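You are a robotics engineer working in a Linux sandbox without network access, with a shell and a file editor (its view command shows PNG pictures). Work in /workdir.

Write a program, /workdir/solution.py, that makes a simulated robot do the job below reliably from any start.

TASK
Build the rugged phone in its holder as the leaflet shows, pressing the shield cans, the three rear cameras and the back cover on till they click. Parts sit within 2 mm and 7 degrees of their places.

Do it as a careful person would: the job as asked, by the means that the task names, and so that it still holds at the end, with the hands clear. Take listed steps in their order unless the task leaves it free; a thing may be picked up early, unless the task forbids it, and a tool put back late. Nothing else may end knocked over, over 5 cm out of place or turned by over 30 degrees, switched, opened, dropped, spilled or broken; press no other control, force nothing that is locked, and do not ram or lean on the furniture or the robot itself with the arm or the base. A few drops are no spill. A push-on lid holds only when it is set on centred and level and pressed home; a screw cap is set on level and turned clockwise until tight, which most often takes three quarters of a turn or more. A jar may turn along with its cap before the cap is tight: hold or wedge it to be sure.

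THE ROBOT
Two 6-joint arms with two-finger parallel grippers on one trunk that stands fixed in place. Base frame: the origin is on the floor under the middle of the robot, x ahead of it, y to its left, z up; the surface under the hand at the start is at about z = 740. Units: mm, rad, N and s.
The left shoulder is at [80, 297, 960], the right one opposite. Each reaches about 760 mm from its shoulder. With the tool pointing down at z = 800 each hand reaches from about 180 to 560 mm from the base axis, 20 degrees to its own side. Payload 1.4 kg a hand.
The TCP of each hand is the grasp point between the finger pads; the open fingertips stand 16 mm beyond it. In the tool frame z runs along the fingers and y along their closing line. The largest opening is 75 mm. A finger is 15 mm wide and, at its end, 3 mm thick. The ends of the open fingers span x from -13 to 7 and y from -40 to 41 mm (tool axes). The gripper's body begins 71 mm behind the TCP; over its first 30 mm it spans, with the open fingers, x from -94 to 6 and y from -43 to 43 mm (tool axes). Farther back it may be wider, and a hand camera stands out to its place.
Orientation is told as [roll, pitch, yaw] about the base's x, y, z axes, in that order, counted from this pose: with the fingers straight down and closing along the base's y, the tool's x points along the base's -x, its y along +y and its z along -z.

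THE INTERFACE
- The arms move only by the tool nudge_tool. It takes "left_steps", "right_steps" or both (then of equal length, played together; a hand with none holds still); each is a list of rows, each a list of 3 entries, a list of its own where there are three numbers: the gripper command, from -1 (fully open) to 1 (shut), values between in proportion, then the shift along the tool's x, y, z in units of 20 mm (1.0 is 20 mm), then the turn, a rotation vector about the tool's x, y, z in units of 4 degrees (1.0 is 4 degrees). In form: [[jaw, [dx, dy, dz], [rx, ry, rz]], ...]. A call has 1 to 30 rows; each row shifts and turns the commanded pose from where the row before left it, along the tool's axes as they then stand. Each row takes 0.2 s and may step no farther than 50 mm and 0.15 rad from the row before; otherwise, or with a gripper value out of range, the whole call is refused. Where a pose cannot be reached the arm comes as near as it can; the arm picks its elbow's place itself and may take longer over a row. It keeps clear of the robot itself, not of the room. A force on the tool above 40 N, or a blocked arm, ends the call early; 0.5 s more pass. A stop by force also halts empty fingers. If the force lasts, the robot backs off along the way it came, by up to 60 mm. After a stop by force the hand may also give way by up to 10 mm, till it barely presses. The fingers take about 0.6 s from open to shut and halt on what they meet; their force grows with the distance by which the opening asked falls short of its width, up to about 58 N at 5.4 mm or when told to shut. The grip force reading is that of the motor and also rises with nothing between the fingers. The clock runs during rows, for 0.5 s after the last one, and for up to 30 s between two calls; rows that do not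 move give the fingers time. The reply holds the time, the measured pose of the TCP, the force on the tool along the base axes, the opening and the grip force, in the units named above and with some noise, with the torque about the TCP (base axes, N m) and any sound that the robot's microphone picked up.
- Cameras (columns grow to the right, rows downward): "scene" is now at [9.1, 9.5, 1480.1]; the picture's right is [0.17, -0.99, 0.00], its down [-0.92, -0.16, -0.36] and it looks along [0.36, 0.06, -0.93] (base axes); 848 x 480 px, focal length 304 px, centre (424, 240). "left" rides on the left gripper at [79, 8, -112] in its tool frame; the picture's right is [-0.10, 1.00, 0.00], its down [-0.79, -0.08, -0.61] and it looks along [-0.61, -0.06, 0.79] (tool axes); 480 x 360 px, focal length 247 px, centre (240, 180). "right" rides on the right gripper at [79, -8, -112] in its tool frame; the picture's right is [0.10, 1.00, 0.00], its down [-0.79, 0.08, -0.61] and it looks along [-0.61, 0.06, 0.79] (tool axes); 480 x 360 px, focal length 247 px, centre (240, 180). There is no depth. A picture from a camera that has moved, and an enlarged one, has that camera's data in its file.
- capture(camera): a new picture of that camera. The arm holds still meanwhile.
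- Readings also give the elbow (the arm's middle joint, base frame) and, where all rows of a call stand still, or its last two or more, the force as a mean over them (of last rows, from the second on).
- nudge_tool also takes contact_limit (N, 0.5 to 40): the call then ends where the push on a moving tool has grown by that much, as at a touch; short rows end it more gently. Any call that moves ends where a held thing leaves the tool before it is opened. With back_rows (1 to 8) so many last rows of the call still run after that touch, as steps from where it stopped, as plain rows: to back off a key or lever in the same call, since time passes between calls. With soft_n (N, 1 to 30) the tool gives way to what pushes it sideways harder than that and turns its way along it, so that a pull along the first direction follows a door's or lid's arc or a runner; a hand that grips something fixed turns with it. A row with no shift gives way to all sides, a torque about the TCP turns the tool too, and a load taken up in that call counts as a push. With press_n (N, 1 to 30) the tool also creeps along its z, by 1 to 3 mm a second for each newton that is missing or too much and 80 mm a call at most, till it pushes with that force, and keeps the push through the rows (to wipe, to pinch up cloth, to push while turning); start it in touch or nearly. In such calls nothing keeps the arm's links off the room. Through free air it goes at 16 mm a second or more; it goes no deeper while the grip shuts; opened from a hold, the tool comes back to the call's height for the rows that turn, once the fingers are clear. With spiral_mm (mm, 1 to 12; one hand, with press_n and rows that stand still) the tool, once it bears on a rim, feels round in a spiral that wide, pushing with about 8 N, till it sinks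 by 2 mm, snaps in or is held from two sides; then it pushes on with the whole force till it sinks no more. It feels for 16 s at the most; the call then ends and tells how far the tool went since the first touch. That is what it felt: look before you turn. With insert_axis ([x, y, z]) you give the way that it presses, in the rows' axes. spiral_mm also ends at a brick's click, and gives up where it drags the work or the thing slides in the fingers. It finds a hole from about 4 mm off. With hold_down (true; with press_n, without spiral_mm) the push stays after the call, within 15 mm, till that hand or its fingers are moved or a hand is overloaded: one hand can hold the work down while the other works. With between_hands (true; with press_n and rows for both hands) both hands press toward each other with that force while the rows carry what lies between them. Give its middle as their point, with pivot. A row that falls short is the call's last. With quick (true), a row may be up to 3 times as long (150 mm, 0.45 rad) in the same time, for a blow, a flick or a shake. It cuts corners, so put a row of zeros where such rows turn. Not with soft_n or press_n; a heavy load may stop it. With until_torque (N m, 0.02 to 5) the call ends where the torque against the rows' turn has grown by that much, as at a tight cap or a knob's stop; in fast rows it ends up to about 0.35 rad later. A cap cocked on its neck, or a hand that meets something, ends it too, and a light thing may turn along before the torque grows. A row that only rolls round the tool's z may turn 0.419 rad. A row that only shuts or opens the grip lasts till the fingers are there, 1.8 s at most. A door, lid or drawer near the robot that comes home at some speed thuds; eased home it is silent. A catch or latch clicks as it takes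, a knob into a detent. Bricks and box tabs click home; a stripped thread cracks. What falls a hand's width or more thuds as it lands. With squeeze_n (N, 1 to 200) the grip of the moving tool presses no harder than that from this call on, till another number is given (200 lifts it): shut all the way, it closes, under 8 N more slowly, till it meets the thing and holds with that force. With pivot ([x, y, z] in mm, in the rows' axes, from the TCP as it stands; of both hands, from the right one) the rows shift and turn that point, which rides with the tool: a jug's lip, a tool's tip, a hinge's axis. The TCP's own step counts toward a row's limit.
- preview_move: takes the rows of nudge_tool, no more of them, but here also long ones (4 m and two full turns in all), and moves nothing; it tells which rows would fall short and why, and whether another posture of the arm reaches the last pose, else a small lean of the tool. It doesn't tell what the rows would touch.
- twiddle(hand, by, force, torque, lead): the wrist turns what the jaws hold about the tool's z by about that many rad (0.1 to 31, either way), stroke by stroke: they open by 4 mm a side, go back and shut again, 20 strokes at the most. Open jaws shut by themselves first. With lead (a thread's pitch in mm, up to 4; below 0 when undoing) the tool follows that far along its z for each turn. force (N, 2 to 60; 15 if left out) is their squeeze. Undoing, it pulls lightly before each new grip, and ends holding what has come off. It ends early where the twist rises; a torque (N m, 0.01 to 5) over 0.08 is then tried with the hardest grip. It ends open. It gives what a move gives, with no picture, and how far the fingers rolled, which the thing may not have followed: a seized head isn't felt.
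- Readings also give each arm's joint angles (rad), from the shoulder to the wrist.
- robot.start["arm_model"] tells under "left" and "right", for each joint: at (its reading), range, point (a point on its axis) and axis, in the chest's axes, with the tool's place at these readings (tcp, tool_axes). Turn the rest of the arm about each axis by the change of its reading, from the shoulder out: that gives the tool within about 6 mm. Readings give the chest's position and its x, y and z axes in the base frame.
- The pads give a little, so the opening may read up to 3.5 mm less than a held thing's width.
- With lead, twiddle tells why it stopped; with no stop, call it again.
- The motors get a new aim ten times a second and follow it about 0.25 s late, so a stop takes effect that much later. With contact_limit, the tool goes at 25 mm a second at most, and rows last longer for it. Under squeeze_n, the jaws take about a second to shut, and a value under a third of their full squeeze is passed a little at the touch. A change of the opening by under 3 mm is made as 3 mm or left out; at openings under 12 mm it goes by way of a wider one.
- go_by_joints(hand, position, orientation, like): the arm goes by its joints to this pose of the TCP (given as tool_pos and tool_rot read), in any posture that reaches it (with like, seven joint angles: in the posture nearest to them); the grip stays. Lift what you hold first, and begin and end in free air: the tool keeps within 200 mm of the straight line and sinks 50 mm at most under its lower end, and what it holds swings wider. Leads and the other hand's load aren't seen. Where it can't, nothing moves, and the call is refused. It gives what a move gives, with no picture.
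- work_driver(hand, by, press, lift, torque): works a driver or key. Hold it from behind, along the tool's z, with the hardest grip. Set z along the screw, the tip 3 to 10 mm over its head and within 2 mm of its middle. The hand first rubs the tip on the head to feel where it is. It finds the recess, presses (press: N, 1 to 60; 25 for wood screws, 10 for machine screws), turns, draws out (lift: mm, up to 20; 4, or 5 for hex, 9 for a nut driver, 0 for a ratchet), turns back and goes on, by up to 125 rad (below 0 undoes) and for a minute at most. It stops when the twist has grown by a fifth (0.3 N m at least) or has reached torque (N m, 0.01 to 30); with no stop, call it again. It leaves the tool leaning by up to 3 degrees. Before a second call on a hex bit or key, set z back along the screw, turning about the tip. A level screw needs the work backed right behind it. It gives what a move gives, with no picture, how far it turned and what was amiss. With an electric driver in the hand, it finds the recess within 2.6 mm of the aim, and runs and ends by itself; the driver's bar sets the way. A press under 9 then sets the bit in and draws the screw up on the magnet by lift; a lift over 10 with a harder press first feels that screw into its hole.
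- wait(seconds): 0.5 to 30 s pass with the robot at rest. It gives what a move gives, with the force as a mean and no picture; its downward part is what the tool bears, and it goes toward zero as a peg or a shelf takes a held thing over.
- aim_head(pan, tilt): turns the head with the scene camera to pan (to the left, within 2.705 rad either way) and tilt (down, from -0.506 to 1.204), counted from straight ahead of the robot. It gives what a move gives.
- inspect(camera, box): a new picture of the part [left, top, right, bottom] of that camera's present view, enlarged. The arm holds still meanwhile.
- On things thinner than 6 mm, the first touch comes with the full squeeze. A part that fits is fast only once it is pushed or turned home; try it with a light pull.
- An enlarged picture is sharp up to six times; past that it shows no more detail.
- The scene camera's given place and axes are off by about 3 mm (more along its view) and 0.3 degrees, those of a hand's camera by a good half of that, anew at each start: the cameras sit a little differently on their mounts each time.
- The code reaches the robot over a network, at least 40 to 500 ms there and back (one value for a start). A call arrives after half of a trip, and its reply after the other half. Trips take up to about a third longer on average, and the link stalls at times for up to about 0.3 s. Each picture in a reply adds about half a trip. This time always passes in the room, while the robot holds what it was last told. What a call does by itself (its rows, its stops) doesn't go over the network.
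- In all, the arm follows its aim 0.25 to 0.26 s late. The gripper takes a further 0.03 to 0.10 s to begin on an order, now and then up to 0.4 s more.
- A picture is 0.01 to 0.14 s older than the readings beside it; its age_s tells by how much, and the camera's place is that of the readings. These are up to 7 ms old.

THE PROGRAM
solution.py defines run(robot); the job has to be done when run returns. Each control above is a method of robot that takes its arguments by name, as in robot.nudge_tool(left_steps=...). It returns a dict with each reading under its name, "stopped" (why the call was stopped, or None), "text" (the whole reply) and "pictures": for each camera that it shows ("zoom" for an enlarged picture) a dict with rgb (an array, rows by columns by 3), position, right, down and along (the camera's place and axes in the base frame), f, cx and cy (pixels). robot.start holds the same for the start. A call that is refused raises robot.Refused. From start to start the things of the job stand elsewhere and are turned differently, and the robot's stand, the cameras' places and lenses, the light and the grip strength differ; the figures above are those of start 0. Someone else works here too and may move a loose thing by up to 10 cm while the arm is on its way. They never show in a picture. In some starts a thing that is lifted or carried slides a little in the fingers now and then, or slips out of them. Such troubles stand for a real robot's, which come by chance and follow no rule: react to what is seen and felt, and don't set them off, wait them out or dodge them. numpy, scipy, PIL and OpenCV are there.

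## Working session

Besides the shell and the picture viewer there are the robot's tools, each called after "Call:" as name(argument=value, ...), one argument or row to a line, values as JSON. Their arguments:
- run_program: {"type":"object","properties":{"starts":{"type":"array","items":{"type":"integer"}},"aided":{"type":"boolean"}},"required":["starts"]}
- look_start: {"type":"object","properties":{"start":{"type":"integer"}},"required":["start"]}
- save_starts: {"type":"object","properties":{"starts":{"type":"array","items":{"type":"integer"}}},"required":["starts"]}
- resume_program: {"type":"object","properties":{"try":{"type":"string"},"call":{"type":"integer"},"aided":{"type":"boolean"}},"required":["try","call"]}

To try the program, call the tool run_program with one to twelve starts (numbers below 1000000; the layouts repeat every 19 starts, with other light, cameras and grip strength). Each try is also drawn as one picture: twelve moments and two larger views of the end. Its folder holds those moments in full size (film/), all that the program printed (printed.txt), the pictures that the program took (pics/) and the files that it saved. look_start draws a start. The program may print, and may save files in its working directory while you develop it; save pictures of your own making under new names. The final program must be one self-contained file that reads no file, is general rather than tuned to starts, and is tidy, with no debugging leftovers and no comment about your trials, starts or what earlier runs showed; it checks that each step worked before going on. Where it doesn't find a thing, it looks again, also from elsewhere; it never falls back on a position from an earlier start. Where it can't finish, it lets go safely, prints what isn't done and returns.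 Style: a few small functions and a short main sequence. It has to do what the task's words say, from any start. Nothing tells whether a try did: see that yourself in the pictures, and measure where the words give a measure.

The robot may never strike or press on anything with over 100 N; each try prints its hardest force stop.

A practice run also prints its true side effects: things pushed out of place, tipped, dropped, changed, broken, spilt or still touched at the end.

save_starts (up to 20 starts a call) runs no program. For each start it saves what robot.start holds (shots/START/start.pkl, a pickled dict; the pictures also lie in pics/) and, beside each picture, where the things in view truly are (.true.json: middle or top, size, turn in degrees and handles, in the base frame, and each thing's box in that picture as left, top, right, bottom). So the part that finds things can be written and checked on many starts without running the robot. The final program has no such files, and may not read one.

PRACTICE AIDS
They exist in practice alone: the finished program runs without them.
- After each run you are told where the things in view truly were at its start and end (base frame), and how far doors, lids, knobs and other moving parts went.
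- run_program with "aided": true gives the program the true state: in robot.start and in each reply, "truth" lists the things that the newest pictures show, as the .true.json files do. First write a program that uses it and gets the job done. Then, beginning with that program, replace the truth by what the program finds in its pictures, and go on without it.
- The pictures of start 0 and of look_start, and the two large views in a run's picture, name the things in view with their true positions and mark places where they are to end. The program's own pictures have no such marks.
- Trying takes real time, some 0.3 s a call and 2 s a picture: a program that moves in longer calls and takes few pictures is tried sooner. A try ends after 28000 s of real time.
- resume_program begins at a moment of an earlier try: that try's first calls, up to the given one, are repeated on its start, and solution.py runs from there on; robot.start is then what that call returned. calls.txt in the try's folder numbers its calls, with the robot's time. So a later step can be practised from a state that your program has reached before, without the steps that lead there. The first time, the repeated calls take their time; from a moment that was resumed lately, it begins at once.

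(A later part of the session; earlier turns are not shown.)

```bash
cd /workdir; cat src/d_vision.py src/e_arm.py
```

```text
# ---------------------------------------------------------------- seeing

FOCUS, FAR = 150, 3000


class View:
    """A picture with its camera's pose in the mat frame, and a mask of what the hand doesn't hide."""

    def __init__(self, picture, T, enlarged=False):
        self.rgb, self.f, self.T, self.enlarged = picture['rgb'].astype(np.float32), picture['f'], T, enlarged
        self.centre = np.array([picture['cx'], picture['cy']]) - 0.5
        self.free = np.ones(self.rgb.shape[:2], np.uint8)

    def pixels(self, points):
        p = carry(inv(self.T), points)
        return self.centre + self.f * p[..., :2] / np.maximum(p[..., 2:], 1)

    def rays(self, uv):
        return unit(np.c_[(uv - self.centre) / self.f, np.ones(len(uv))]) @ self.T[:3, :3].T

    def shows(self, uv):
        size = np.array(self.free.shape[::-1])
        at = np.clip(uv, 0, size - 1).astype(int)
        return ((uv > 3) & (uv < size - 4)).all(1) & (self.free[at[:, 1], at[:, 0]] > 0)

    def sample(self, uv):
        return cv2.remap(self.rgb, uv.astype(np.float32), None, cv2.INTER_LINEAR, borderMode=cv2.BORDER_REPLICATE)


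def camera_pose(picture):
    axes = np.column_stack([picture['right'], picture['down'], picture['along']])
    return pose(picture['position'], Rotation.from_matrix(axes).as_matrix())


def cast(things, eye, rays):
    """How far each ray goes among the things, given as (solids, pose), and the colour that it meets."""
    depth, colour = np.full(len(rays), 1e4), np.tile(np.array(TABLE, float), (len(rays), 1))
    for solids, T in things:
        solids, o, d = np.asarray(solids), carry(inv(T), eye), rays @ T[:3, :3] + 1e-9
        low = np.c_[solids[:, :2] - solids[:, 2:4], solids[:, 4]] - o
        high = np.c_[solids[:, :2] + solids[:, 2:4], solids[:, 5]] - o
        middle, reach = (low + high) / 2, np.linalg.norm(high - low, axis=1) / 2
        r, s = np.nonzero((d @ middle.T) ** 2 > (middle ** 2).sum(1) - reach ** 2)
        a, b = low[s] / d[r], high[s] / d[r]
        enter, leave = np.minimum(a, b), np.maximum(a, b)
        k = solids[s, 6] >= solids[s, 2:4].max(1)
        dk, mk = d[r[k], :2], middle[s[k], :2]
        dd = (dk ** 2).sum(1)
        along = (dk * mk).sum(1) / dd
        half = along ** 2 - ((mk ** 2).sum(1) - solids[s[k], 2] ** 2) / dd
        half = np.sign(half) * np.sqrt(np.abs(half))
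        enter[k, :2], leave[k, :2] = (along - half)[:, None], (along + half)[:, None]
        t = enter.max(1)
        hits = np.flatnonzero((t < leave.min(1)) & (t > 0) & (t < depth[r]))
        hits = hits[np.argsort(-t[hits])]
        depth[r[hits]] = t[hits]
        colour[r[hits]] = np.where((enter[hits, 2] >= t[hits])[:, None], solids[s[hits], 7:10], solids[s[hits], 10:13])
    return depth, colour


def rims(solids, eye, spacing):
    """Points and directions along the rims of the solids, and up the flanks of tall round ones."""
    out = []
    for x, y, hx, hy, z0, z1, corner in np.asarray(solids)[:, :7]:
        if corner >= max(hx, hy):
            a = np.linspace(0, 2 * np.pi, max(10, int(2 * np.pi * hx / spacing)), endpoint=False)
            n = np.c_[np.cos(a), np.sin(a)]
            xy = n * hx + (x, y)
            across = unit(np.array([y - eye[1], eye[0] - x]))
            out += [[[*((x, y) + s * hx * across), z, 0, 0, 1]] for s in SIDES for z in np.arange(z0 + 2.5, z1 - 1, spacing)]
        else:
            xs, ys = ((np.arange(k) + 0.5) / k * 2 * h - h for h in (hx - corner, hy - corner)
                      for k in [int(2 * h / spacing + 0.5) or 1])
            xy = np.vstack([np.c_[0 * ys + s * hx, ys] for s in (-1, 1)] + [np.c_[xs, 0 * xs + s * hy] for s in (-1, 1)]) + (x, y)
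            n = np.repeat([[-1, 0], [1, 0], [0, -1], [0, 1]], [len(ys)] * 2 + [len(xs)] * 2, 0)
        rows = np.c_[xy, np.full(len(xy), z1), -n[:, 1], n[:, 0], np.zeros(len(xy))]
        out.append(rows)
        if z1 - z0 > 0.5:
            out.append(rows[((eye[:2] - xy) * n).sum(1) > 0] - (0, 0, z1 - z0, 0, 0, 0))
    return np.vstack(out)


def tones(rgb, shade=0.3):
    """Colours as numbers whose distance counts hue in full, and shade only by a share."""
    logs = np.log(rgb + 15)
    return logs - (1 - shade) * logs.mean(-1, keepdims=True)


class Edges:
    """The edge points of some things that a view should show, with the change of colour and of hue across each."""

    def __init__(self, view, things, others=()):
        eye, rows = view.T[:3, 3], []
        for solids, T in things:
            solids = np.asarray(solids)
            distance = max(np.linalg.norm(T[:3, 3] - eye) if solids[:, 2].max() < 100 else eye[2], 120)
            r = rims(solids, carry(inv(T), eye), 5 * distance / view.f)
            rows.append(np.c_[carry(T, r[:, :3]), r[:, 3:] @ T[:3, :3].T])
        rows = np.vstack(rows)
        rows = rows[view.shows(view.pixels(rows[:, :3]))]
        uv = view.pixels(rows[:, :3])
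        normal = unit(view.pixels(rows[:, :3] + rows[:, 3:]) - uv)[:, ::-1] * (1, -1)
        depth, colour = cast([*things, *others], eye, view.rays(np.vstack([uv, uv + 1.5 * normal, uv - 1.5 * normal])))
        n = len(rows)
        change, hue = (c[n:2 * n] - c[2 * n:] for c in (colour, tones(colour, 0)))
        keep = (depth[:n] > np.linalg.norm(rows[:, :3] - eye, axis=1) - 0.3) & (np.linalg.norm(change, axis=1) > 30)
        self.view, self.points, self.normal, self.change, self.hue = view, rows[keep, :3], normal[keep], change[keep], hue[keep]

    def responses(self, reach):
        """How much the picture looks like each edge (0 to 1), at every half pixel across it."""
        uv, across = self.view.pixels(self.points), np.arange(-2 * reach - 2, 2 * reach + 3) / 2
        middle = uv[:, None] + self.normal[:, None] * across[:, None]
        along = self.normal[:, ::-1] * (1, -1)
        profile = np.mean([self.view.sample(middle + k * along[:, None]) for k in (-2, -1, 0, 1, 2)], 0)
        # The hue shows an edge also where a shadow lies along it.
        profiles = np.array([np.einsum('nkc,nc->nk', seen, due / (0.5 * (due ** 2).sum(1, keepdims=True) + 0.25))
                             for seen, due in ((profile, self.change), (tones(profile, 0), self.hue))])
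        slope = (profiles[..., 4:] - profiles[..., :-4]).max(0, initial=0)
        return slope / (slope + 0.5)


def peaks(response, expected, width):
    """The likeliest place of each edge near where it is expected, in pixels, and its strength."""
    reach = (response.shape[1] - 1) / 4
    across = np.arange(1, response.shape[1] - 1) / 2 - reach
    a, b, c = response[:, :-2], response[:, 1:-1], response[:, 2:]
    score = b * ((b >= a) & (b > c)) * np.exp(-0.5 * ((across - expected[:, None]) / width) ** 2)
    row, k = np.arange(len(b)), score.argmax(1)
    a, b, c = a[row, k], b[row, k], c[row, k]
    return across[k] + np.clip(0.25 * (c - a) / (2 * b - a - c + 1e-6), -0.3, 0.3), b * (score[row, k] > 0)


def slopes(edges, frame):
    """Pixels that each edge point moves across its edge for a small step, in the frame's axes, of what it is on."""
    view = edges.view
    p = carry(inv(view.T), edges.points)
    g = np.c_[edges.normal, -(edges.normal * p[:, :2]).sum(1) / p[:, 2]] * view.f / p[:, 2:]
    g = g @ view.T[:3, :3].T @ frame[:3, :3]
    return np.c_[g, np.cross(carry(inv(frame), edges.points), g)]


def fit(edge_sets, frame, spread, reach, centre=np.zeros(6)):
    """The small step that lays the edges on the pictures' own, given its expected size along and about the frame's axes.

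    Also gives the share of the edges that is then found, and the step's covariance.
    """
    J = np.vstack([slopes(e, frame) for e in edge_sets])
    prior = np.diag(1 / np.square(np.r_[spread[:3], np.radians(spread[3:])]))
    if len(J) < 8:
        return np.zeros(6), 0.0, np.linalg.inv(prior)
    response = np.vstack([e.responses(reach) for e in edge_sets if len(e.points)])
    step = np.zeros(6)
    for width in np.geomspace(reach / 1.5, 0.7, 9):
        found, strength = peaks(response, J @ step, 1.5 * width)
        weight = strength ** 2 / (1 + ((found - J @ step) / width) ** 2) ** 2 / (0.5 + width ** 2)
        H = J.T @ (J * weight[:, None]) + prior
        step = np.linalg.solve(H, J.T @ (weight * found) + prior @ centre)
    return step, np.mean((strength > 0.35) & (np.abs(found - J @ step) < 1.2)), np.linalg.inv(H)


def gradients(view, shrink):
    """The picture's colour slopes along columns and rows, smaller and with strong edges toned down."""
    small = cv2.GaussianBlur(cv2.resize(view.rgb, None, fx=1 / shrink, fy=1 / shrink, interpolation=cv2.INTER_AREA), (0, 0), 0.9)
    g = np.array([cv2.Sobel(small, -1, 1, 0), cv2.Sobel(small, -1, 0, 1)]) / 8
    free = cv2.resize(view.free, small.shape[1::-1], interpolation=cv2.INTER_NEAREST)
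    return g * (free / (np.sqrt((g ** 2).sum((0, 3))) + 12))[..., None].astype(np.float32)


def slide(edges, reach, shrink=2):
    """The shift in the picture, up to reach pixels, at which the edges match best."""
    if len(edges.points) < 8:
        return np.zeros(2)
    g = gradients(edges.view, shrink)
    at = np.rint((edges.view.pixels(edges.points) + 0.5) / shrink - 0.5).astype(int)
    low, size, pad = at.min(0), np.ptp(at, axis=0) + 1, int(reach / shrink) + 1
    score = 0
    for axis in (0, 1):
        template = np.zeros((size[1], size[0], 3), np.float32)
        np.add.at(template, (at[:, 1] - low[1], at[:, 0] - low[0]), unit(edges.change) * edges.normal[:, axis, None])
        padded = cv2.copyMakeBorder(g[axis], pad, pad, pad, pad, cv2.BORDER_CONSTANT)
        window = padded[low[1]:low[1] + size[1] + 2 * pad, low[0]:low[0] + size[0] + 2 * pad]
        score = score + cv2.matchTemplate(window, template, cv2.TM_CCORR)
    return (np.array(cv2.minMaxLoc(score)[3]) - pad) * float(shrink)


def place_camera(views, things, others, reach, spread=(20, 20, 20, 5, 5, 5), rounds=(8, 4, 3)):
    """Corrects the pose that the views share, by the things of known place.

    Gives the share of their edges that is found, and the covariance of the point in focus.
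    """
    def move(T):
        for view in views:
            view.T = T

    first = views[0]
    if reach:
        shift = slide(Edges(first, things, others), reach)
        move(first.T @ pose(rotation=Rotation.from_rotvec(np.array([shift[1], -shift[0], 0]) / first.f).as_matrix()))
    for width in rounds:
        frame = first.T @ pose((0, 0, FOCUS))
        step, share, cov = fit([Edges(view, things, others) for view in views], frame, spread, width)
        move(frame @ inv(step_pose(step)) @ pose((0, 0, -FOCUS)))
    return share, cov


def locate(solids, guess, views, others, spread, reach=0, axes=np.eye(4)):
    """The pose of a thing near a guess, and the share of its edges that is found there.

    spread: the expected error along and about the axes, which are fixed to the thing.
    reach: how many mm it may lie aside in the enlarged views.
    """
    frame = guess @ axes
    if reach:
        middle = carry(inv(axes), (0, 0, np.asarray(solids)[:, 5].mean()))
        rows, shifts = [np.diag(0.3 / np.array(spread[:3]))], [np.zeros(3)]
        for view in [view for view in views if view.enlarged]:
            uv = view.pixels(carry(frame, middle + np.eye(4, 3)))
            rows.append((uv[:3] - uv[3]).T)
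            shifts.append(slide(Edges(view, [(solids, guess)], others), reach * np.abs(rows[-1]).max()))
        frame = frame @ pose(np.linalg.lstsq(np.vstack(rows), np.concatenate(shifts))[0])
    start = frame
    for width in (14, 8, 4, 3)[reach < 7:]:
        edge_sets = [Edges(view, [(solids, frame @ inv(axes))], others) for view in views]
        step, share, _ = fit(edge_sets, frame, spread, width, step_of(inv(frame) @ start))
        frame = frame @ step_pose(step)
    return frame @ inv(axes), share


def shades(view, things, step):
    """At every so many pixels: the picture's tone with the light's tint taken out, and the tone that the things should show."""
    uv = np.moveaxis(np.indices(view.free.shape)[::-1, ::step, ::step], 0, 2)
    depth, colour = cast(things, view.T[:3, 3], view.rays(uv.reshape(-1, 2)))
    seen, due = tones(cv2.blur(view.rgb, (3, 3))[::step, ::step]), tones(colour.reshape(*uv.shape[:2], 3))
    free = view.free[::step, ::step] > 0
    known = free & (depth.reshape(free.shape) < FAR)
    return seen - np.median((seen - due)[known if known.any() else free], 0), due


def evidence(solids, T, views, others):
    """Whether the colours of the views speak for a thing at a pose (up to 1) or against it (down to -1)."""
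    sums = np.zeros(2)
    for view in views:
        seen, due = np.stack([shades(view, things, 5) for things in (others, [*others, (solids, T)])], 1)
        sums += np.linalg.norm(seen - due, axis=3)[:, (due[0] != due[1]).any(2) & (view.free[::5, ::5] > 0)].sum(1)
    return (sums[0] - sums[1]) / (sums.sum() + 1e-9)


def from_above(middle, radius, scale):
    """An empty view of a square round a point from far above, with so many pixels to a mm, and the points that it shows."""
    size = 2 * int(radius * scale) + 1
    view = View({'rgb': np.zeros((size, size, 3)), 'f': FAR * scale, 'cx': size / 2, 'cy': size / 2},
                pose(np.add(middle, (0, 0, FAR)), turn('x', 180)))
    down, right = (np.indices((size, size)) - size // 2) / scale
    return view, middle + np.dstack([right, -down, 0 * right])


def surprises(view, known, points):
    """At points near the mat: the picture's tone, how far it is from what the known things explain, and whether it counts."""
    maps = view.pixels(points).astype(np.float32)
    tone, due = (cv2.remap(layer.astype(np.float32), maps / 2, None, cv2.INTER_LINEAR) for layer in shades(view, known, 2))
    odd = np.min([np.linalg.norm(tone - np.roll(due, (a, b), (0, 1)), axis=2) for a in (-2, 0, 2) for b in (-2, 0, 2)], 0)
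    return tone, odd, (np.abs(points - MAT_MIDDLE)[..., :2] < np.add(MAT_SHAPE[0][2:4], (45, 80))).all(2)


def search(solids, view, known, middle, radius, scale, step):
    """The best match for a thing that lies level with a point and within a radius of it: its score and pose.

    Edges count, and where there are known things, also the colours that these don't explain. step: the degrees between the turns tried.
    """
    solids = np.asarray(solids)
    top = np.add(middle, (0, 0, solids[:, 4:6].mean()))
    seen, points = from_above(top, radius, scale)
    maps = view.pixels(points).astype(np.float32)
    seen.rgb, seen.free = view.sample(maps), cv2.remap(view.free, maps, None, cv2.INTER_NEAREST)
    model, spots = from_above(top, np.linalg.norm(np.abs(solids[:, :2]) + solids[:, 2:4], axis=1).max() + 8, scale)
    depth, colour = cast([(solids, pose(middle))], model.T[:3, 3], unit(spots - model.T[:3, 3]).reshape(-1, 3))
    inside, colour, layers, found = depth.reshape(model.free.shape) < 2 * FAR, colour.reshape(model.rgb.shape), [], []
    if known:
        colour[~inside] = MAT
        tone, odd, near = surprises(view, known, points)
< truncated lines 281-415 >
...+ '_width'], np.array(reply[self.side + '_force'])
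        axes = Rotation.from_euler('xyz', reply[self.side + '_tool_rot']).as_matrix() @ UPRIGHT
        self.snapped |= 'snap' in reply['text'] or 'click' in reply['text']
        self.reading = pose(reply[self.side + '_tool_pos'], axes) @ TIPS
        q = self.inverse(self.reading, np.array(reply[self.side + '_joint angles'])[JOINTS], 2)[0][0]
        moved, self.q = np.abs(q - self.q).sum(), q
        self.turret = np.clip(self.turret, q[0] - SLACK, q[0] + SLACK)
        self.cov[:6, :6] += np.eye(6) * 0.002 ** 2 * min(moved, 1)
        self.drag_cov[:, 0, 0] += np.array([0.001, 0.003, 0.003, 0.003, 0.002, 0.001]) ** 2 * moved ** 2 + 0.0003 ** 2

    def offsets(self, q, errors):
        return errors[:6] + np.r_[0, errors[6:9], 0, 0] * self.forward(q)[1][:, 2] / 300

    def pose(self, change=0):
        """Where the hand truly is, in the mat frame."""
        errors = self.errors + change
        return inv(flat(*errors[9:])) @ self.forward(np.r_[self.turret, self.q[1:]] + self.offsets(self.q, errors))[0][0]

    def angles(self, targets):
        """What the joints read with the hand at poses in the mat frame, and by how many mm each falls short."""
        targets = flat(*self.errors[9:]) @ targets
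        q = self.inverse(targets, rounds=12)[0]
        offsets = self.offsets(q - self.errors[:6], self.errors)
        return self.inverse(targets, q - offsets, 6, offsets)

    def reach(self, target):
        q, short = self.angles(target)
        if short[0] > 1:
            raise Failed('a pose is out of reach')
        return q[0]

    def learn(self, seen, cov):
        """Corrects the errors by the camera's pose as a picture shows it."""
        ahead = self.mount @ pose((0, 0, FOCUS))
        back = inv(self.pose() @ ahead)
        H = np.transpose([step_of(back @ self.pose(d * 1e-5) @ ahead) / 1e-5 for d in np.eye(13)])
        gain = self.cov @ H.T @ np.linalg.inv(H @ self.cov @ H.T + cov)
        self.errors = self.errors + gain @ step_of(back @ seen @ pose((0, 0, FOCUS)))
        self.cov = self.cov - gain @ H @ self.cov
        self.cov = (self.cov + self.cov.T) / 2

    def row(self, start, end, share=1.0):
        """The robot's row for a share of the way from one aim to another."""
        step = share * step_of(TIPS @ inv(start) @ end @ inv(TIPS))
        return [float(np.clip(1 - self.jaw / 37.5, -1, 1)), list(step[:3] / 20), list(np.degrees(step[3:]) / 4)]

    def send(self, commands, **options):
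        """Moves through the commanded joint angles, one row each, or more where the steps are long."""
        rows = []
        for aim in self.forward(np.clip(commands, *self.range))[0]:
            step = step_of(TIPS @ inv(self.aim) @ aim @ inv(TIPS))
            for k in range(int(max(np.linalg.norm(step[:3]) / 45, np.linalg.norm(step[3:]) / 0.14)) + 1, 0, -1):
                rows.append(self.row(self.aim, aim, 1 / k))
                self.aim = self.aim @ inv(TIPS) @ step_pose(np.r_[np.multiply(rows[-1][1], 20), np.radians(rows[-1][2]) * 4]) @ TIPS
        self.command = commands[-1]
        for first in range(0, len(rows), 30):
            self.note(self.robot.nudge_tool(**{self.side + '_steps': rows[first:first + 30]}, **options))
            why = self.reply['stopped'] or ('out of reach' in self.reply['text'] and 'the arm fell short')
            if why:
                say('STOP', why, self.force, self.width, self.reply['text'].splitlines()[-1][:200])
                self.aim, self.command = self.reading, self.q + self.drag[:, 0]
                self.reset()
                raise Stopped(why)

    def reset(self):
        """Sets the robot's own aim to the command anew: the two drift apart over many moves."""
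        command = np.clip(self.command, *self.range)
        aim = self.forward(command)[0][0]
        tool = aim @ inv(TIPS)
        with suppress(self.robot.Refused):
            self.note(self.robot.go_by_joints(hand=self.side, position=list(tool[:3, 3]), like=list(np.insert(command, 2, 0)),
                                              orientation=list(Rotation.from_matrix(tool[:3, :3] @ UPRIGHT).as_euler('xyz'))))
            self.aim = aim

    def trailed(self, command, way):
        """Learns from how far the joints have stayed behind a command after a free move the given ways."""
        H = np.c_[np.ones(6), way]
        PH = np.einsum('jab,jb->ja', self.drag_cov, H)
        gain = PH / ((PH * H).sum(1) + 0.003 ** 2)[:, None]
        self.drag += gain * np.clip(command - self.q - (self.drag * H).sum(1), -0.012, 0.012)[:, None]
        self.drag_cov -= gain[:, :, None] * PH[:, None]

    def rise(self, q, slant=0):
        """Joint steps that raise the fingertips by 1 mm, at a slant toward y, with every joint in motion so that none sticks."""
        J = self.forward(q)[1][0]
        return np.linalg.solve(np.vstack([J[:3], np.eye(6)[[0, 2, 5]]]), [0, slant, 1, 0.0008, -0.0016, 0.0006])

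    def column(self, q, heights, way=-1, slant=0):
        """Commands that go down (-1) or up (1) through the given heights above the joint angles."""
        up = self.rise(q, slant)
        return q + self.drag[:, 0] + way * self.drag[:, 1] * np.sign(up) + np.outer(heights, up)

    def leaning(self, q, ways):
        """Commands that stay at the joint angles, and take up so much of the friction against going down (-1) or up (1)."""
        return self.column(q, np.zeros(len(ways)), np.c_[ways])

    def over(self, target, height, slant=0):
        """The pose that the hand passes at a height on its way down to a target."""
        q = self.reach(target)
        low, high = self.forward([q, q + height * self.rise(q, slant)])[0]
        return pose(target[:3, 3] + (0, slant * height, height), (target @ inv(low) @ high)[:3, :3])

    def bearing(self, q, forces):
        """Commands that press straight down from the joint angles with the given forces."""
        return self.column(q, [0]) - np.outer(forces, self.forward(q)[1][0, 2] / STIFFNESS)

    def miss(self, target):
        """How far the fingertips are from a pose: ahead, along the closing line and above it."""
        return (self.pose() - target)[:3, 3] @ turn('z', np.degrees(np.arctan2(-target[0, 1], target[1, 1])))

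    def come_down(self, target, height=20, before=None):
        """Comes straight down to a pose in free air from above it."""
        q = self.reach(target) - np.r_[SLACK, np.zeros(5)]
        if before is None:
            before = self.column(self.q, np.array([0.15, 0.4, 0.8]) * max(target[2, 3] + height - self.pose()[2, 3], 0), 1)
        commands = [*before, *self.column(q, height * np.array([1, 1, 0.6, 0.3, 0.12, 0.04, 0]))]
        self.send([*commands, commands[-1], q + self.drag[:, 0]])
        self.trailed(commands[-1], -np.sign(self.rise(q)))
        self.turret = self.q[0] + SLACK

    def settle(self, target, tolerance, tries=4):
        """Comes down to a pose anew, so many times at most, till it is met. Tells whether no move was needed."""
        for count in range(tries):
            say('    settle', count, self.miss(target))
            if (np.abs(self.miss(target)) < tolerance).all():
                return not count
            self.come_down(target)
        return False

    def bear(self, target, force, slant=0):
        """Sinks onto a pose from a little above it, bears on it with a force and eases off, as no click is heard between calls."""
        q = self.reach(target) - np.r_[SLACK, np.zeros(5)]
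        self.send([*self.column(q, self.miss(target)[2] * np.array([0.85, 0.6, 0.35, 0.15, 0.05, 0]), slant=slant),
                   *self.bearing(q, force * np.array([0.1, 0.25, 0.5, 0.75, 1, 1, 1, 1, 0.6, 0.2])), *self.leaning(q, [-0.8, -0.45])])
        self.turret = self.q[0] + SLACK

    def push(self, force):
        """Presses straight down from where the fingers bear, up to a force, and eases off again."""
        with suppress(Stopped):
            self.send([*self.bearing(self.q, force * np.r_[0:9, 8, 8, 6, 4, 2, 1, 0] / 8), *self.leaning(self.q, [-0.5, 0])])
        say('  press', self.side, force, self.snapped, self.force)

    def lift(self, height):
        """Goes straight up."""
        self.send([*self.leaning(self.q, [0.5]), *self.column(self.q, [0, 2, 5, min(9, height), height, height], 1)])

    def meets_body(self, commands):
        """Asks the robot whether its own body is in the way of the commands."""
        aims = [self.aim, *self.forward(np.clip(commands, *self.range))[0]]
        return min(aim[0, 3] for aim in aims) < NEAR and 'body' in self.robot.preview_move(
            **{self.side + '_steps': [self.row(start, end) for start, end in zip(aims, aims[1:])]})['text']

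    def route(self, target, level=CARRY):
        """Commands that lead round the robot's body to a level above a pose, and that level's height. None if there is no such way."""
        q, height = self.reach(target), max(20, level - target[2, 3])
        ends = np.array([self.command, self.column(q, [height])[0]])
        places = self.forward(ends)[0][:, :3, 3]
        count = int(max(np.linalg.norm(places[1] - places[0]) / 22, np.abs(ends[1] - ends[0]).max() / 0.09)) + 2
        share = (1 - np.cos(np.pi * np.arange(1, count) / count))[:, None] / 2
        path = ends[0] + share * (ends[1] - ends[0])
        poses = self.forward(path)[0]
        for bulge in (0, 40, 90):
            poses[:, :3, 3] = places[0] + share * (places[1] - places[0]) + np.sqrt(np.sin(np.pi * share)) * (bulge, 0, 0)
            path = self.inverse(poses, path, 6)[0]
            if not self.meets_body([*path[::count // 24 + 1], *self.column(q, [height, 0])]):
                return path, height
            if bulge == 90: say('    body', self.side, bulge, target[:3, 3], round(yaw_of(target)), round(lean_of(target)))
        return None

    def can_go(self, target):
        """Whether there is a way to a pose, with some room to spare toward the robot."""
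        with suppress(Failed):
            return (flat(*self.errors[9:]) @ target)[0, 3] > NEAR or self.route(pose((-4, 0, -4)) @ target) is not None
        return False

    def go(self, target, level=CARRY):
        """Goes up to a level, over to a pose and down to it."""
        self.parked = False
        if self.pose()[2, 3] < level - 3:
            self.lift(level - self.pose()[2, 3])
        self.reset()
        route = self.route(target, level)
        if route is None:
            raise Failed("the robot's body is in the way")
        self.come_down(target, route[1], route[0])

    def park(self):
        if not self.parked:
            self.go(inv(flat(*self.errors[9:])) @ hand_pose((250, 400 if self.side == 'left' else -400, 950), 0, 0))
        self.parked = True

    def grip(self, jaw, **options):
        self.jaw = jaw
        self.send([self.command] * 2, **options)

    def view(self, box=None):
        """A new picture of the hand's camera, or of a part of its view, with the fingers and the robot's plate masked."""
        if box is None:
            picture = self.robot.capture(camera=self.side)['pictures'][self.side]
        else:
            picture = self.robot.inspect(camera=self.side, box=[float(b) for b in box])['pictures']['zoom']
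        view = View(picture, self.mount, box is not None)
        for s in SIDES:
            corners = np.array([[(x, s * (self.width / 2 + y), z) for x in (-5.3, far) for y in (-0.2, thick + 1)] for z, far, thick in FINGER])
            for k in range(len(FINGER) - 1):
                outline = cv2.convexHull(np.rint(view.pixels(corners[k:k + 2].reshape(-1, 3))).astype(np.int32))
                cv2.fillConvexPoly(view.free, outline, 0)
        view.free[max(0, int(view.pixels(np.array([-5, 40, 74]))[1])):] = 0
        view.T = self.pose() @ self.mount
        eye = flat(*self.errors[9:]) @ view.T
        if eye[2, 3] > PLATE[2]:
            normal = np.cross(PLATE + (8, 0, 0) - eye[:3, 3], (0, 1, 0)) @ eye[:3, :3]
            v, u = np.indices(view.free.shape)
            view.free[normal[0] * (u - view.centre[0]) + normal[1] * (v - view.centre[1]) + normal[2] * view.f < 0] = 0
        view.free = cv2.erode(view.free, np.ones((7, 7), np.uint8))
        return view

    def find_eye(self):
        """The camera's place on the hand, by where it shows the open fingertips against the mat. None if they aren't clear."""
        rays = []
        for point in FINGERTIPS:
            middle = View(self.robot.start['pictures'][self.side], self.mount).pixels(point)
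            view = self.view(np.r_[middle - (40, 30), middle + (40, 30)])
            view.T, tip = self.mount, fingertip(view)
            if tip is None:
                return None
            rays.append(view.rays(tip[None])[0])
        across = np.eye(3) - np.einsum('ka,kb->kab', rays, rays)
        eye = np.linalg.lstsq(np.vstack(across), np.einsum('kab,kb->ka', across, FINGERTIPS).ravel())[0]
        miss = np.abs(np.einsum('kab,kb->ka', across, FINGERTIPS - eye)).max()
        say('tips', self.side, round(miss, 3), eye - self.mount[:3, 3])
        return eye if miss < 0.4 and np.linalg.norm(eye - self.mount[:3, 3]) < 9 else None

    def look(self, things, others=(), close=None):
        """Looks, finds the hand's true pose by the things of known place, and gives the views.

        close: a point in the mat frame and the size in mm of what is to be seen enlarged round it.
        """
        views = [self.view()]
        guess, best = views[0].T, (0, None, None)
        for reach, roll in ((0, 0), (40, 0), (60, 4), (60, -4), (60, 8), (60, -8)):
            views[0].T = guess @ inv(self.mount) @ flat(0, 0, 0, roll) @ self.mount
            best = max(best, (*place_camera(views, things, others, reach), views[0].T), key=lambda b: b[0])
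            if best[0] > 0.6:
                break
        share, cov, views[0].T = best
        self.share = [share]
        if share < 0.4:
            say('NO BEARINGS', share)
            raise Failed('the hand camera finds no bearings')
        if close is not None:
            point, size = close
            half = np.clip(size / 2 * views[0].f / np.linalg.norm(point - guess[:3, 3]), 40, 200) * np.array([1, 0.75])
            middle = np.clip(views[0].pixels(point), half, (480, 360) - half)
            views.append(self.view(np.r_[middle - half, middle + half]))
            views[1].T = views[0].T
            # The phone has some play in its holder, so the holder doesn't count for a close look at something small.
            things, holder = ([thing for thing in things if (thing[0] is HOLDER and size < 200) == wanted] for wanted in (False, True))
            share, cov = place_camera(views, things, [*others, *holder], 0, rounds=(8, 5, 3))
            self.share += [share]
        self.learn(views[0].T, 4 * cov + np.diag([0.03] * 3 + [0.0008] * 3) ** 2)
        for view in views:
            view.T = self.pose() @ self.mount
        return views
```

```bash
cd /workdir; cat src/f_plan.py
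```

```text
# ---------------------------------------------------------------- planning

TILTS = np.arange(-30, 41, 5)
GAPS = (22, 12, 8, 5, 3.5)
SPOTS = np.array([(x, y, 0.0) for x in range(-200, 81, 20) for y in range(-320, 321, 20)])


def above(T, height):
    return pose((0, 0, height)) @ T


def kit_place(name):
    x, y, _, _, yaw = KIT[name]
    return flat(x, y, FOAM, yaw)


def extent(name):
    """A part's size along x and y, and its height."""
    solids = np.asarray(SHAPES[name])
    return np.r_[2 * (np.abs(solids[:, :2]) + solids[:, 2:4]).max(0), solids[:, 5].max()]


def patch(size, step):
    """Points all over a rectangle round the origin."""
    return np.array([(x, y, 0) for x in np.linspace(-size[0] / 2, size[0] / 2, int(size[0] / step) + 2)
                     for y in np.linspace(-size[1] / 2, size[1] / 2, int(size[1] / step) + 2)])


def heights(things, points):
    """The top of whatever stands under each point."""
    top = np.full(len(points), -8.0)
    for solids, T in things:
        local = carry(inv(T), points)
        solids = np.asarray(solids)
        solids = solids[((solids[:, :2] + solids[:, 2:4] > local[:, :2].min(0)) & (solids[:, :2] - solids[:, 2:4] < local[:, :2].max(0))).all(1)]
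        beyond = np.maximum(np.abs(local[:, None, :2] - solids[:, :2]) - solids[:, 2:4] + solids[:, 6:7], 0)
        inside = np.linalg.norm(beyond, axis=2) <= solids[:, 6]
        top = np.maximum(top, np.where(inside, points[:, 2:] + solids[:, 5] - local[:, 2:], -8).max(1, initial=-8))
    return top


def bare(things, points, overhang=0):
    """Whether only the mat lies under the points, or the table up to so many mm beside the mat."""
    return (np.abs(points - MAT_MIDDLE)[:, :2] < np.add(MAT_SHAPE[0][2:4], overhang)).all() and heights(things, points).max() < 0.5


def overlap(things, hand, width, gap, margin=0):
    """How much higher the hand has to be for its fingers to clear the things by a margin while they open from a width by a gap."""
    points = []
    for z in (0, 1.5, 3, 5, 8, 12):
        far, thick = (np.interp(z, FINGER[:, 0], FINGER[:, k]) for k in (1, 2))
        points += [(x, s * (width / 2 + y), z) for x in np.linspace(-5.5 - margin, far + 0.5 + margin, 9) for s in SIDES
                   for y in np.linspace(0.4, thick + gap / 2 + 0.3 + margin, 7)]
    points = carry(hand, points)
    return (heights(things, points) - points[:, 2]).max()


def strain(arm, hands):
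    """What it costs an arm to work at each of the poses: infinite where it can't."""
    q, short = arm.angles(np.array(hands))
    room = np.minimum(q - arm.range[0], arm.range[1] - q)
    # How far the hand stays from the robot's plate, and its camera ahead of that.
    beyond = (arm.forward(q)[0] @ BULK.T)[:, [0, 2]] - PLATE[[0, 2], None]
    clear, ahead = (np.linalg.norm(np.maximum(beyond, 0), axis=1) - RADII).min(1), beyond[:, 0, 0]
    cost = (np.maximum(0.35 - room, 0) * (1, 1, 20, 10, 10, 5)).sum(1) + np.interp(clear, (-10, 7, 30), (10, 2.3, 0)) + 0.05 * np.maximum(55 - ahead, 0)
    return np.where((short < 0.5) & (room.min(1) > 0.1) & (clear > -10) & (ahead > 7), cost, np.inf)


class Grip:
    """A way to hold a part: the arm, the hand's pose and its level axes in the part's frame, the part's width there, and the cost."""

    def __init__(self, arm, name, yaw, tilt, shift):
        self.arm, self.name, self.yaw, self.tilt = arm, name, yaw, tilt
        self.width, low = (np.broadcast_to(pair, 2)[int(yaw % 180 == 0)] for pair in PARTS[name][2:])
        # The fingertips' lowest corner, and how far from the part's middle it goes for the pads to bear evenly.
        corner, ahead = (-5, -np.interp(tilt, (0, 10, 20, 35), (6.5, 5, 3.5, 2))) if tilt >= 0 else (8, max(7 + 0.28 * tilt, 1))
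        self.axes = flat(0, 0, low, yaw) @ pose((-shift, 0, 0))
        self.hand = self.axes @ hand_pose((ahead * (0.7 if name in ROUND else 1), 0, 0), 0, tilt) @ pose((-corner, 0, 0))
        self.cost = ((tilt - 7) / 14) ** 2 + (shift / 20) ** 2 + 2.5 * arm.setbacks[name, yaw]
        self.gaps, self.held = [GAPS[0], GAPS[1]], None

    def holds(self):
        """Whether the fingers stand as far apart as they do on the part."""
        return -3 - self.width / 40 < self.arm.width - self.width < 1.2

    def make_room(self, ends, things):
        """Chooses how far to open at the source (0) and the goal (1), and holds higher where the fingers need it."""
        raised = 0
        for end, T in ends.items():
            # At the goal the fingers may come to rest on firm things; else they have to clear everything.
            near = [(solids, above(at, -1.1 if end and any(solids is firm for firm in FIRM) else 0.3))
                    for solids, at in (*things, (SHAPES[self.name], T))]
            options = [(max(overlap(near, T @ self.hand, self.width, gap - 2 * end, (1 - end) * max(gap - 5, 0) / 5), 0), gap)
                       for gap in np.minimum(GAPS[end:], SNUG.get(self.name, 75 - self.width))]
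            lift, self.gaps[end] = min(options, key=lambda option: 6 * option[0] + (15, 6)[end] / option[1])
            raised, self.cost = max(raised, lift), self.cost + (15, 6)[end] / self.gaps[end] - 0.5
        self.hand, self.cost = above(self.hand, raised), self.cost + 6 * raised if raised < 1.2 else np.inf


def best_grip(arm, name, yaw, ends, things):
    """The best grip of an arm on a part from one side, for its source (0), its goal (1) or both."""
    shifts = (0, -18, 18) if PARTS[name][2][yaw % 180 > 0] > 50 else (0,)
    grips = [Grip(arm, name, yaw, tilt, shift) for tilt in TILTS for shift in shifts]
    for grip, cost in zip(grips, sum(strain(arm, [T @ grip.hand for grip in grips]) for T in ends.values())):
        grip.cost += cost
    best, least = None, np.inf
    for grip in sorted(grips, key=lambda grip: grip.cost):
        if grip.cost < least:
            grip.make_room(ends, things)
        if grip.cost < least and (0 not in ends or arm.can_go(ends[0] @ grip.hand)):
            best, least = grip, grip.cost
    return best


def good_grips(arms, name, ends, things):
    """The best grips on a part from its different sides, the best of all first."""
    # The cover goes on held by the ends of its handle: held across, it hides the holder's ends from the camera.
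    step = 30 if name in ROUND else 180 if name == 'back cover' and 1 in ends else 90
    grips = (best_grip(arm, name, yaw, ends, things) for arm in arms for yaw in range(0, 360, step))
    return sorted(filter(None, grips), key=lambda grip: grip.cost)[:6]


def free_places(name, near, goal, things):
    """Where a part may be set down on its way from a point to its goal. A thin one can be taken well only from its foam block."""
    if name in THIN:
        return [kit_place(name) @ flat(0, 0, 0, yaw) for yaw in (0, 180)]
    size = extent(name)[:2] + 24
    spots = sorted(SPOTS[::2], key=lambda spot: np.linalg.norm(spot - near) + np.linalg.norm(spot - goal[:3, 3]))
    spots = [spot for spot in spots if bare(things, spot + patch([size.min()] * 2, 7))][:24]
    return [T for spot in spots for yaw in range(0, 360, 15) for T in [flat(*spot, yaw)] if bare(things, carry(T, patch(size, 7)), size.max() / 4)]


def stopover(arms, name, grips, near, goal, things):
    """The cost, the one of the grips, and the free place near a point that are best for taking a part on to its goal."""
    places, legs = free_places(name, near, goal, things), [grips, good_grips(arms, name, {1: goal}, things)]
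    if not (places and all(legs)):
        return np.inf, None, None
    first, second = (np.array([grip.cost + strain(grip.arm, [T @ grip.hand for T in places]) for grip in leg]) for leg in legs)
    costs = first + second.min(0) + [1.5 * (heights(things, carry(T, patch(extent(name)[:2] + 44, 7))).max() > 0.5) for T in places]
    grip, place = np.unravel_index(costs.argmin(), costs.shape)
    return costs.min(), grips[grip], places[place]


def plan(arms, name, source, goal, things, aside=False):
    """The grip for a part and where to put it: at its goal, or at a stopover if that is asked for or no one grip does well at both ends."""
    best = [(np.inf, None, None)] if aside else [(grip.cost, grip, goal) for grip in good_grips(arms, name, {0: source, 1: goal}, things)]
    if not best or best[0][0] > 4:
        cost, grip, place = stopover(arms, name, good_grips(arms, name, {0: source}, things), source[:3, 3], goal, things)
        best.append((cost + 3, grip, place))
    cost, grip, place = min(best, key=lambda option: option[0])
    if cost == np.inf:
        raise Failed('no grip suits the ' + name)
    return grip, place


def best_hand(arms, point, spot, tilts=TILTS):
    """The arm and the hand's pose that best bring a spot of the hand's frame to a point."""
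    turns = np.array([(yaw, tilt) for yaw in range(-180, 180, 15) for tilt in tilts])
    hands = [hand_pose(point, yaw, tilt) @ pose(np.negative(spot)) for yaw, tilt in turns]
    costs = np.array([strain(arm, hands) + (((turns - (0, 8)) / (150, 9)) ** 2).sum(1) for arm in arms])
    for arm, hand in zip(*np.unravel_index(np.argsort(costs, axis=None)[:40], costs.shape)):
        if costs[arm, hand] < np.inf and arms[arm].can_go(hands[hand]):
            return arms[arm], hands[hand]
    raise Failed('a place is out of reach')
```

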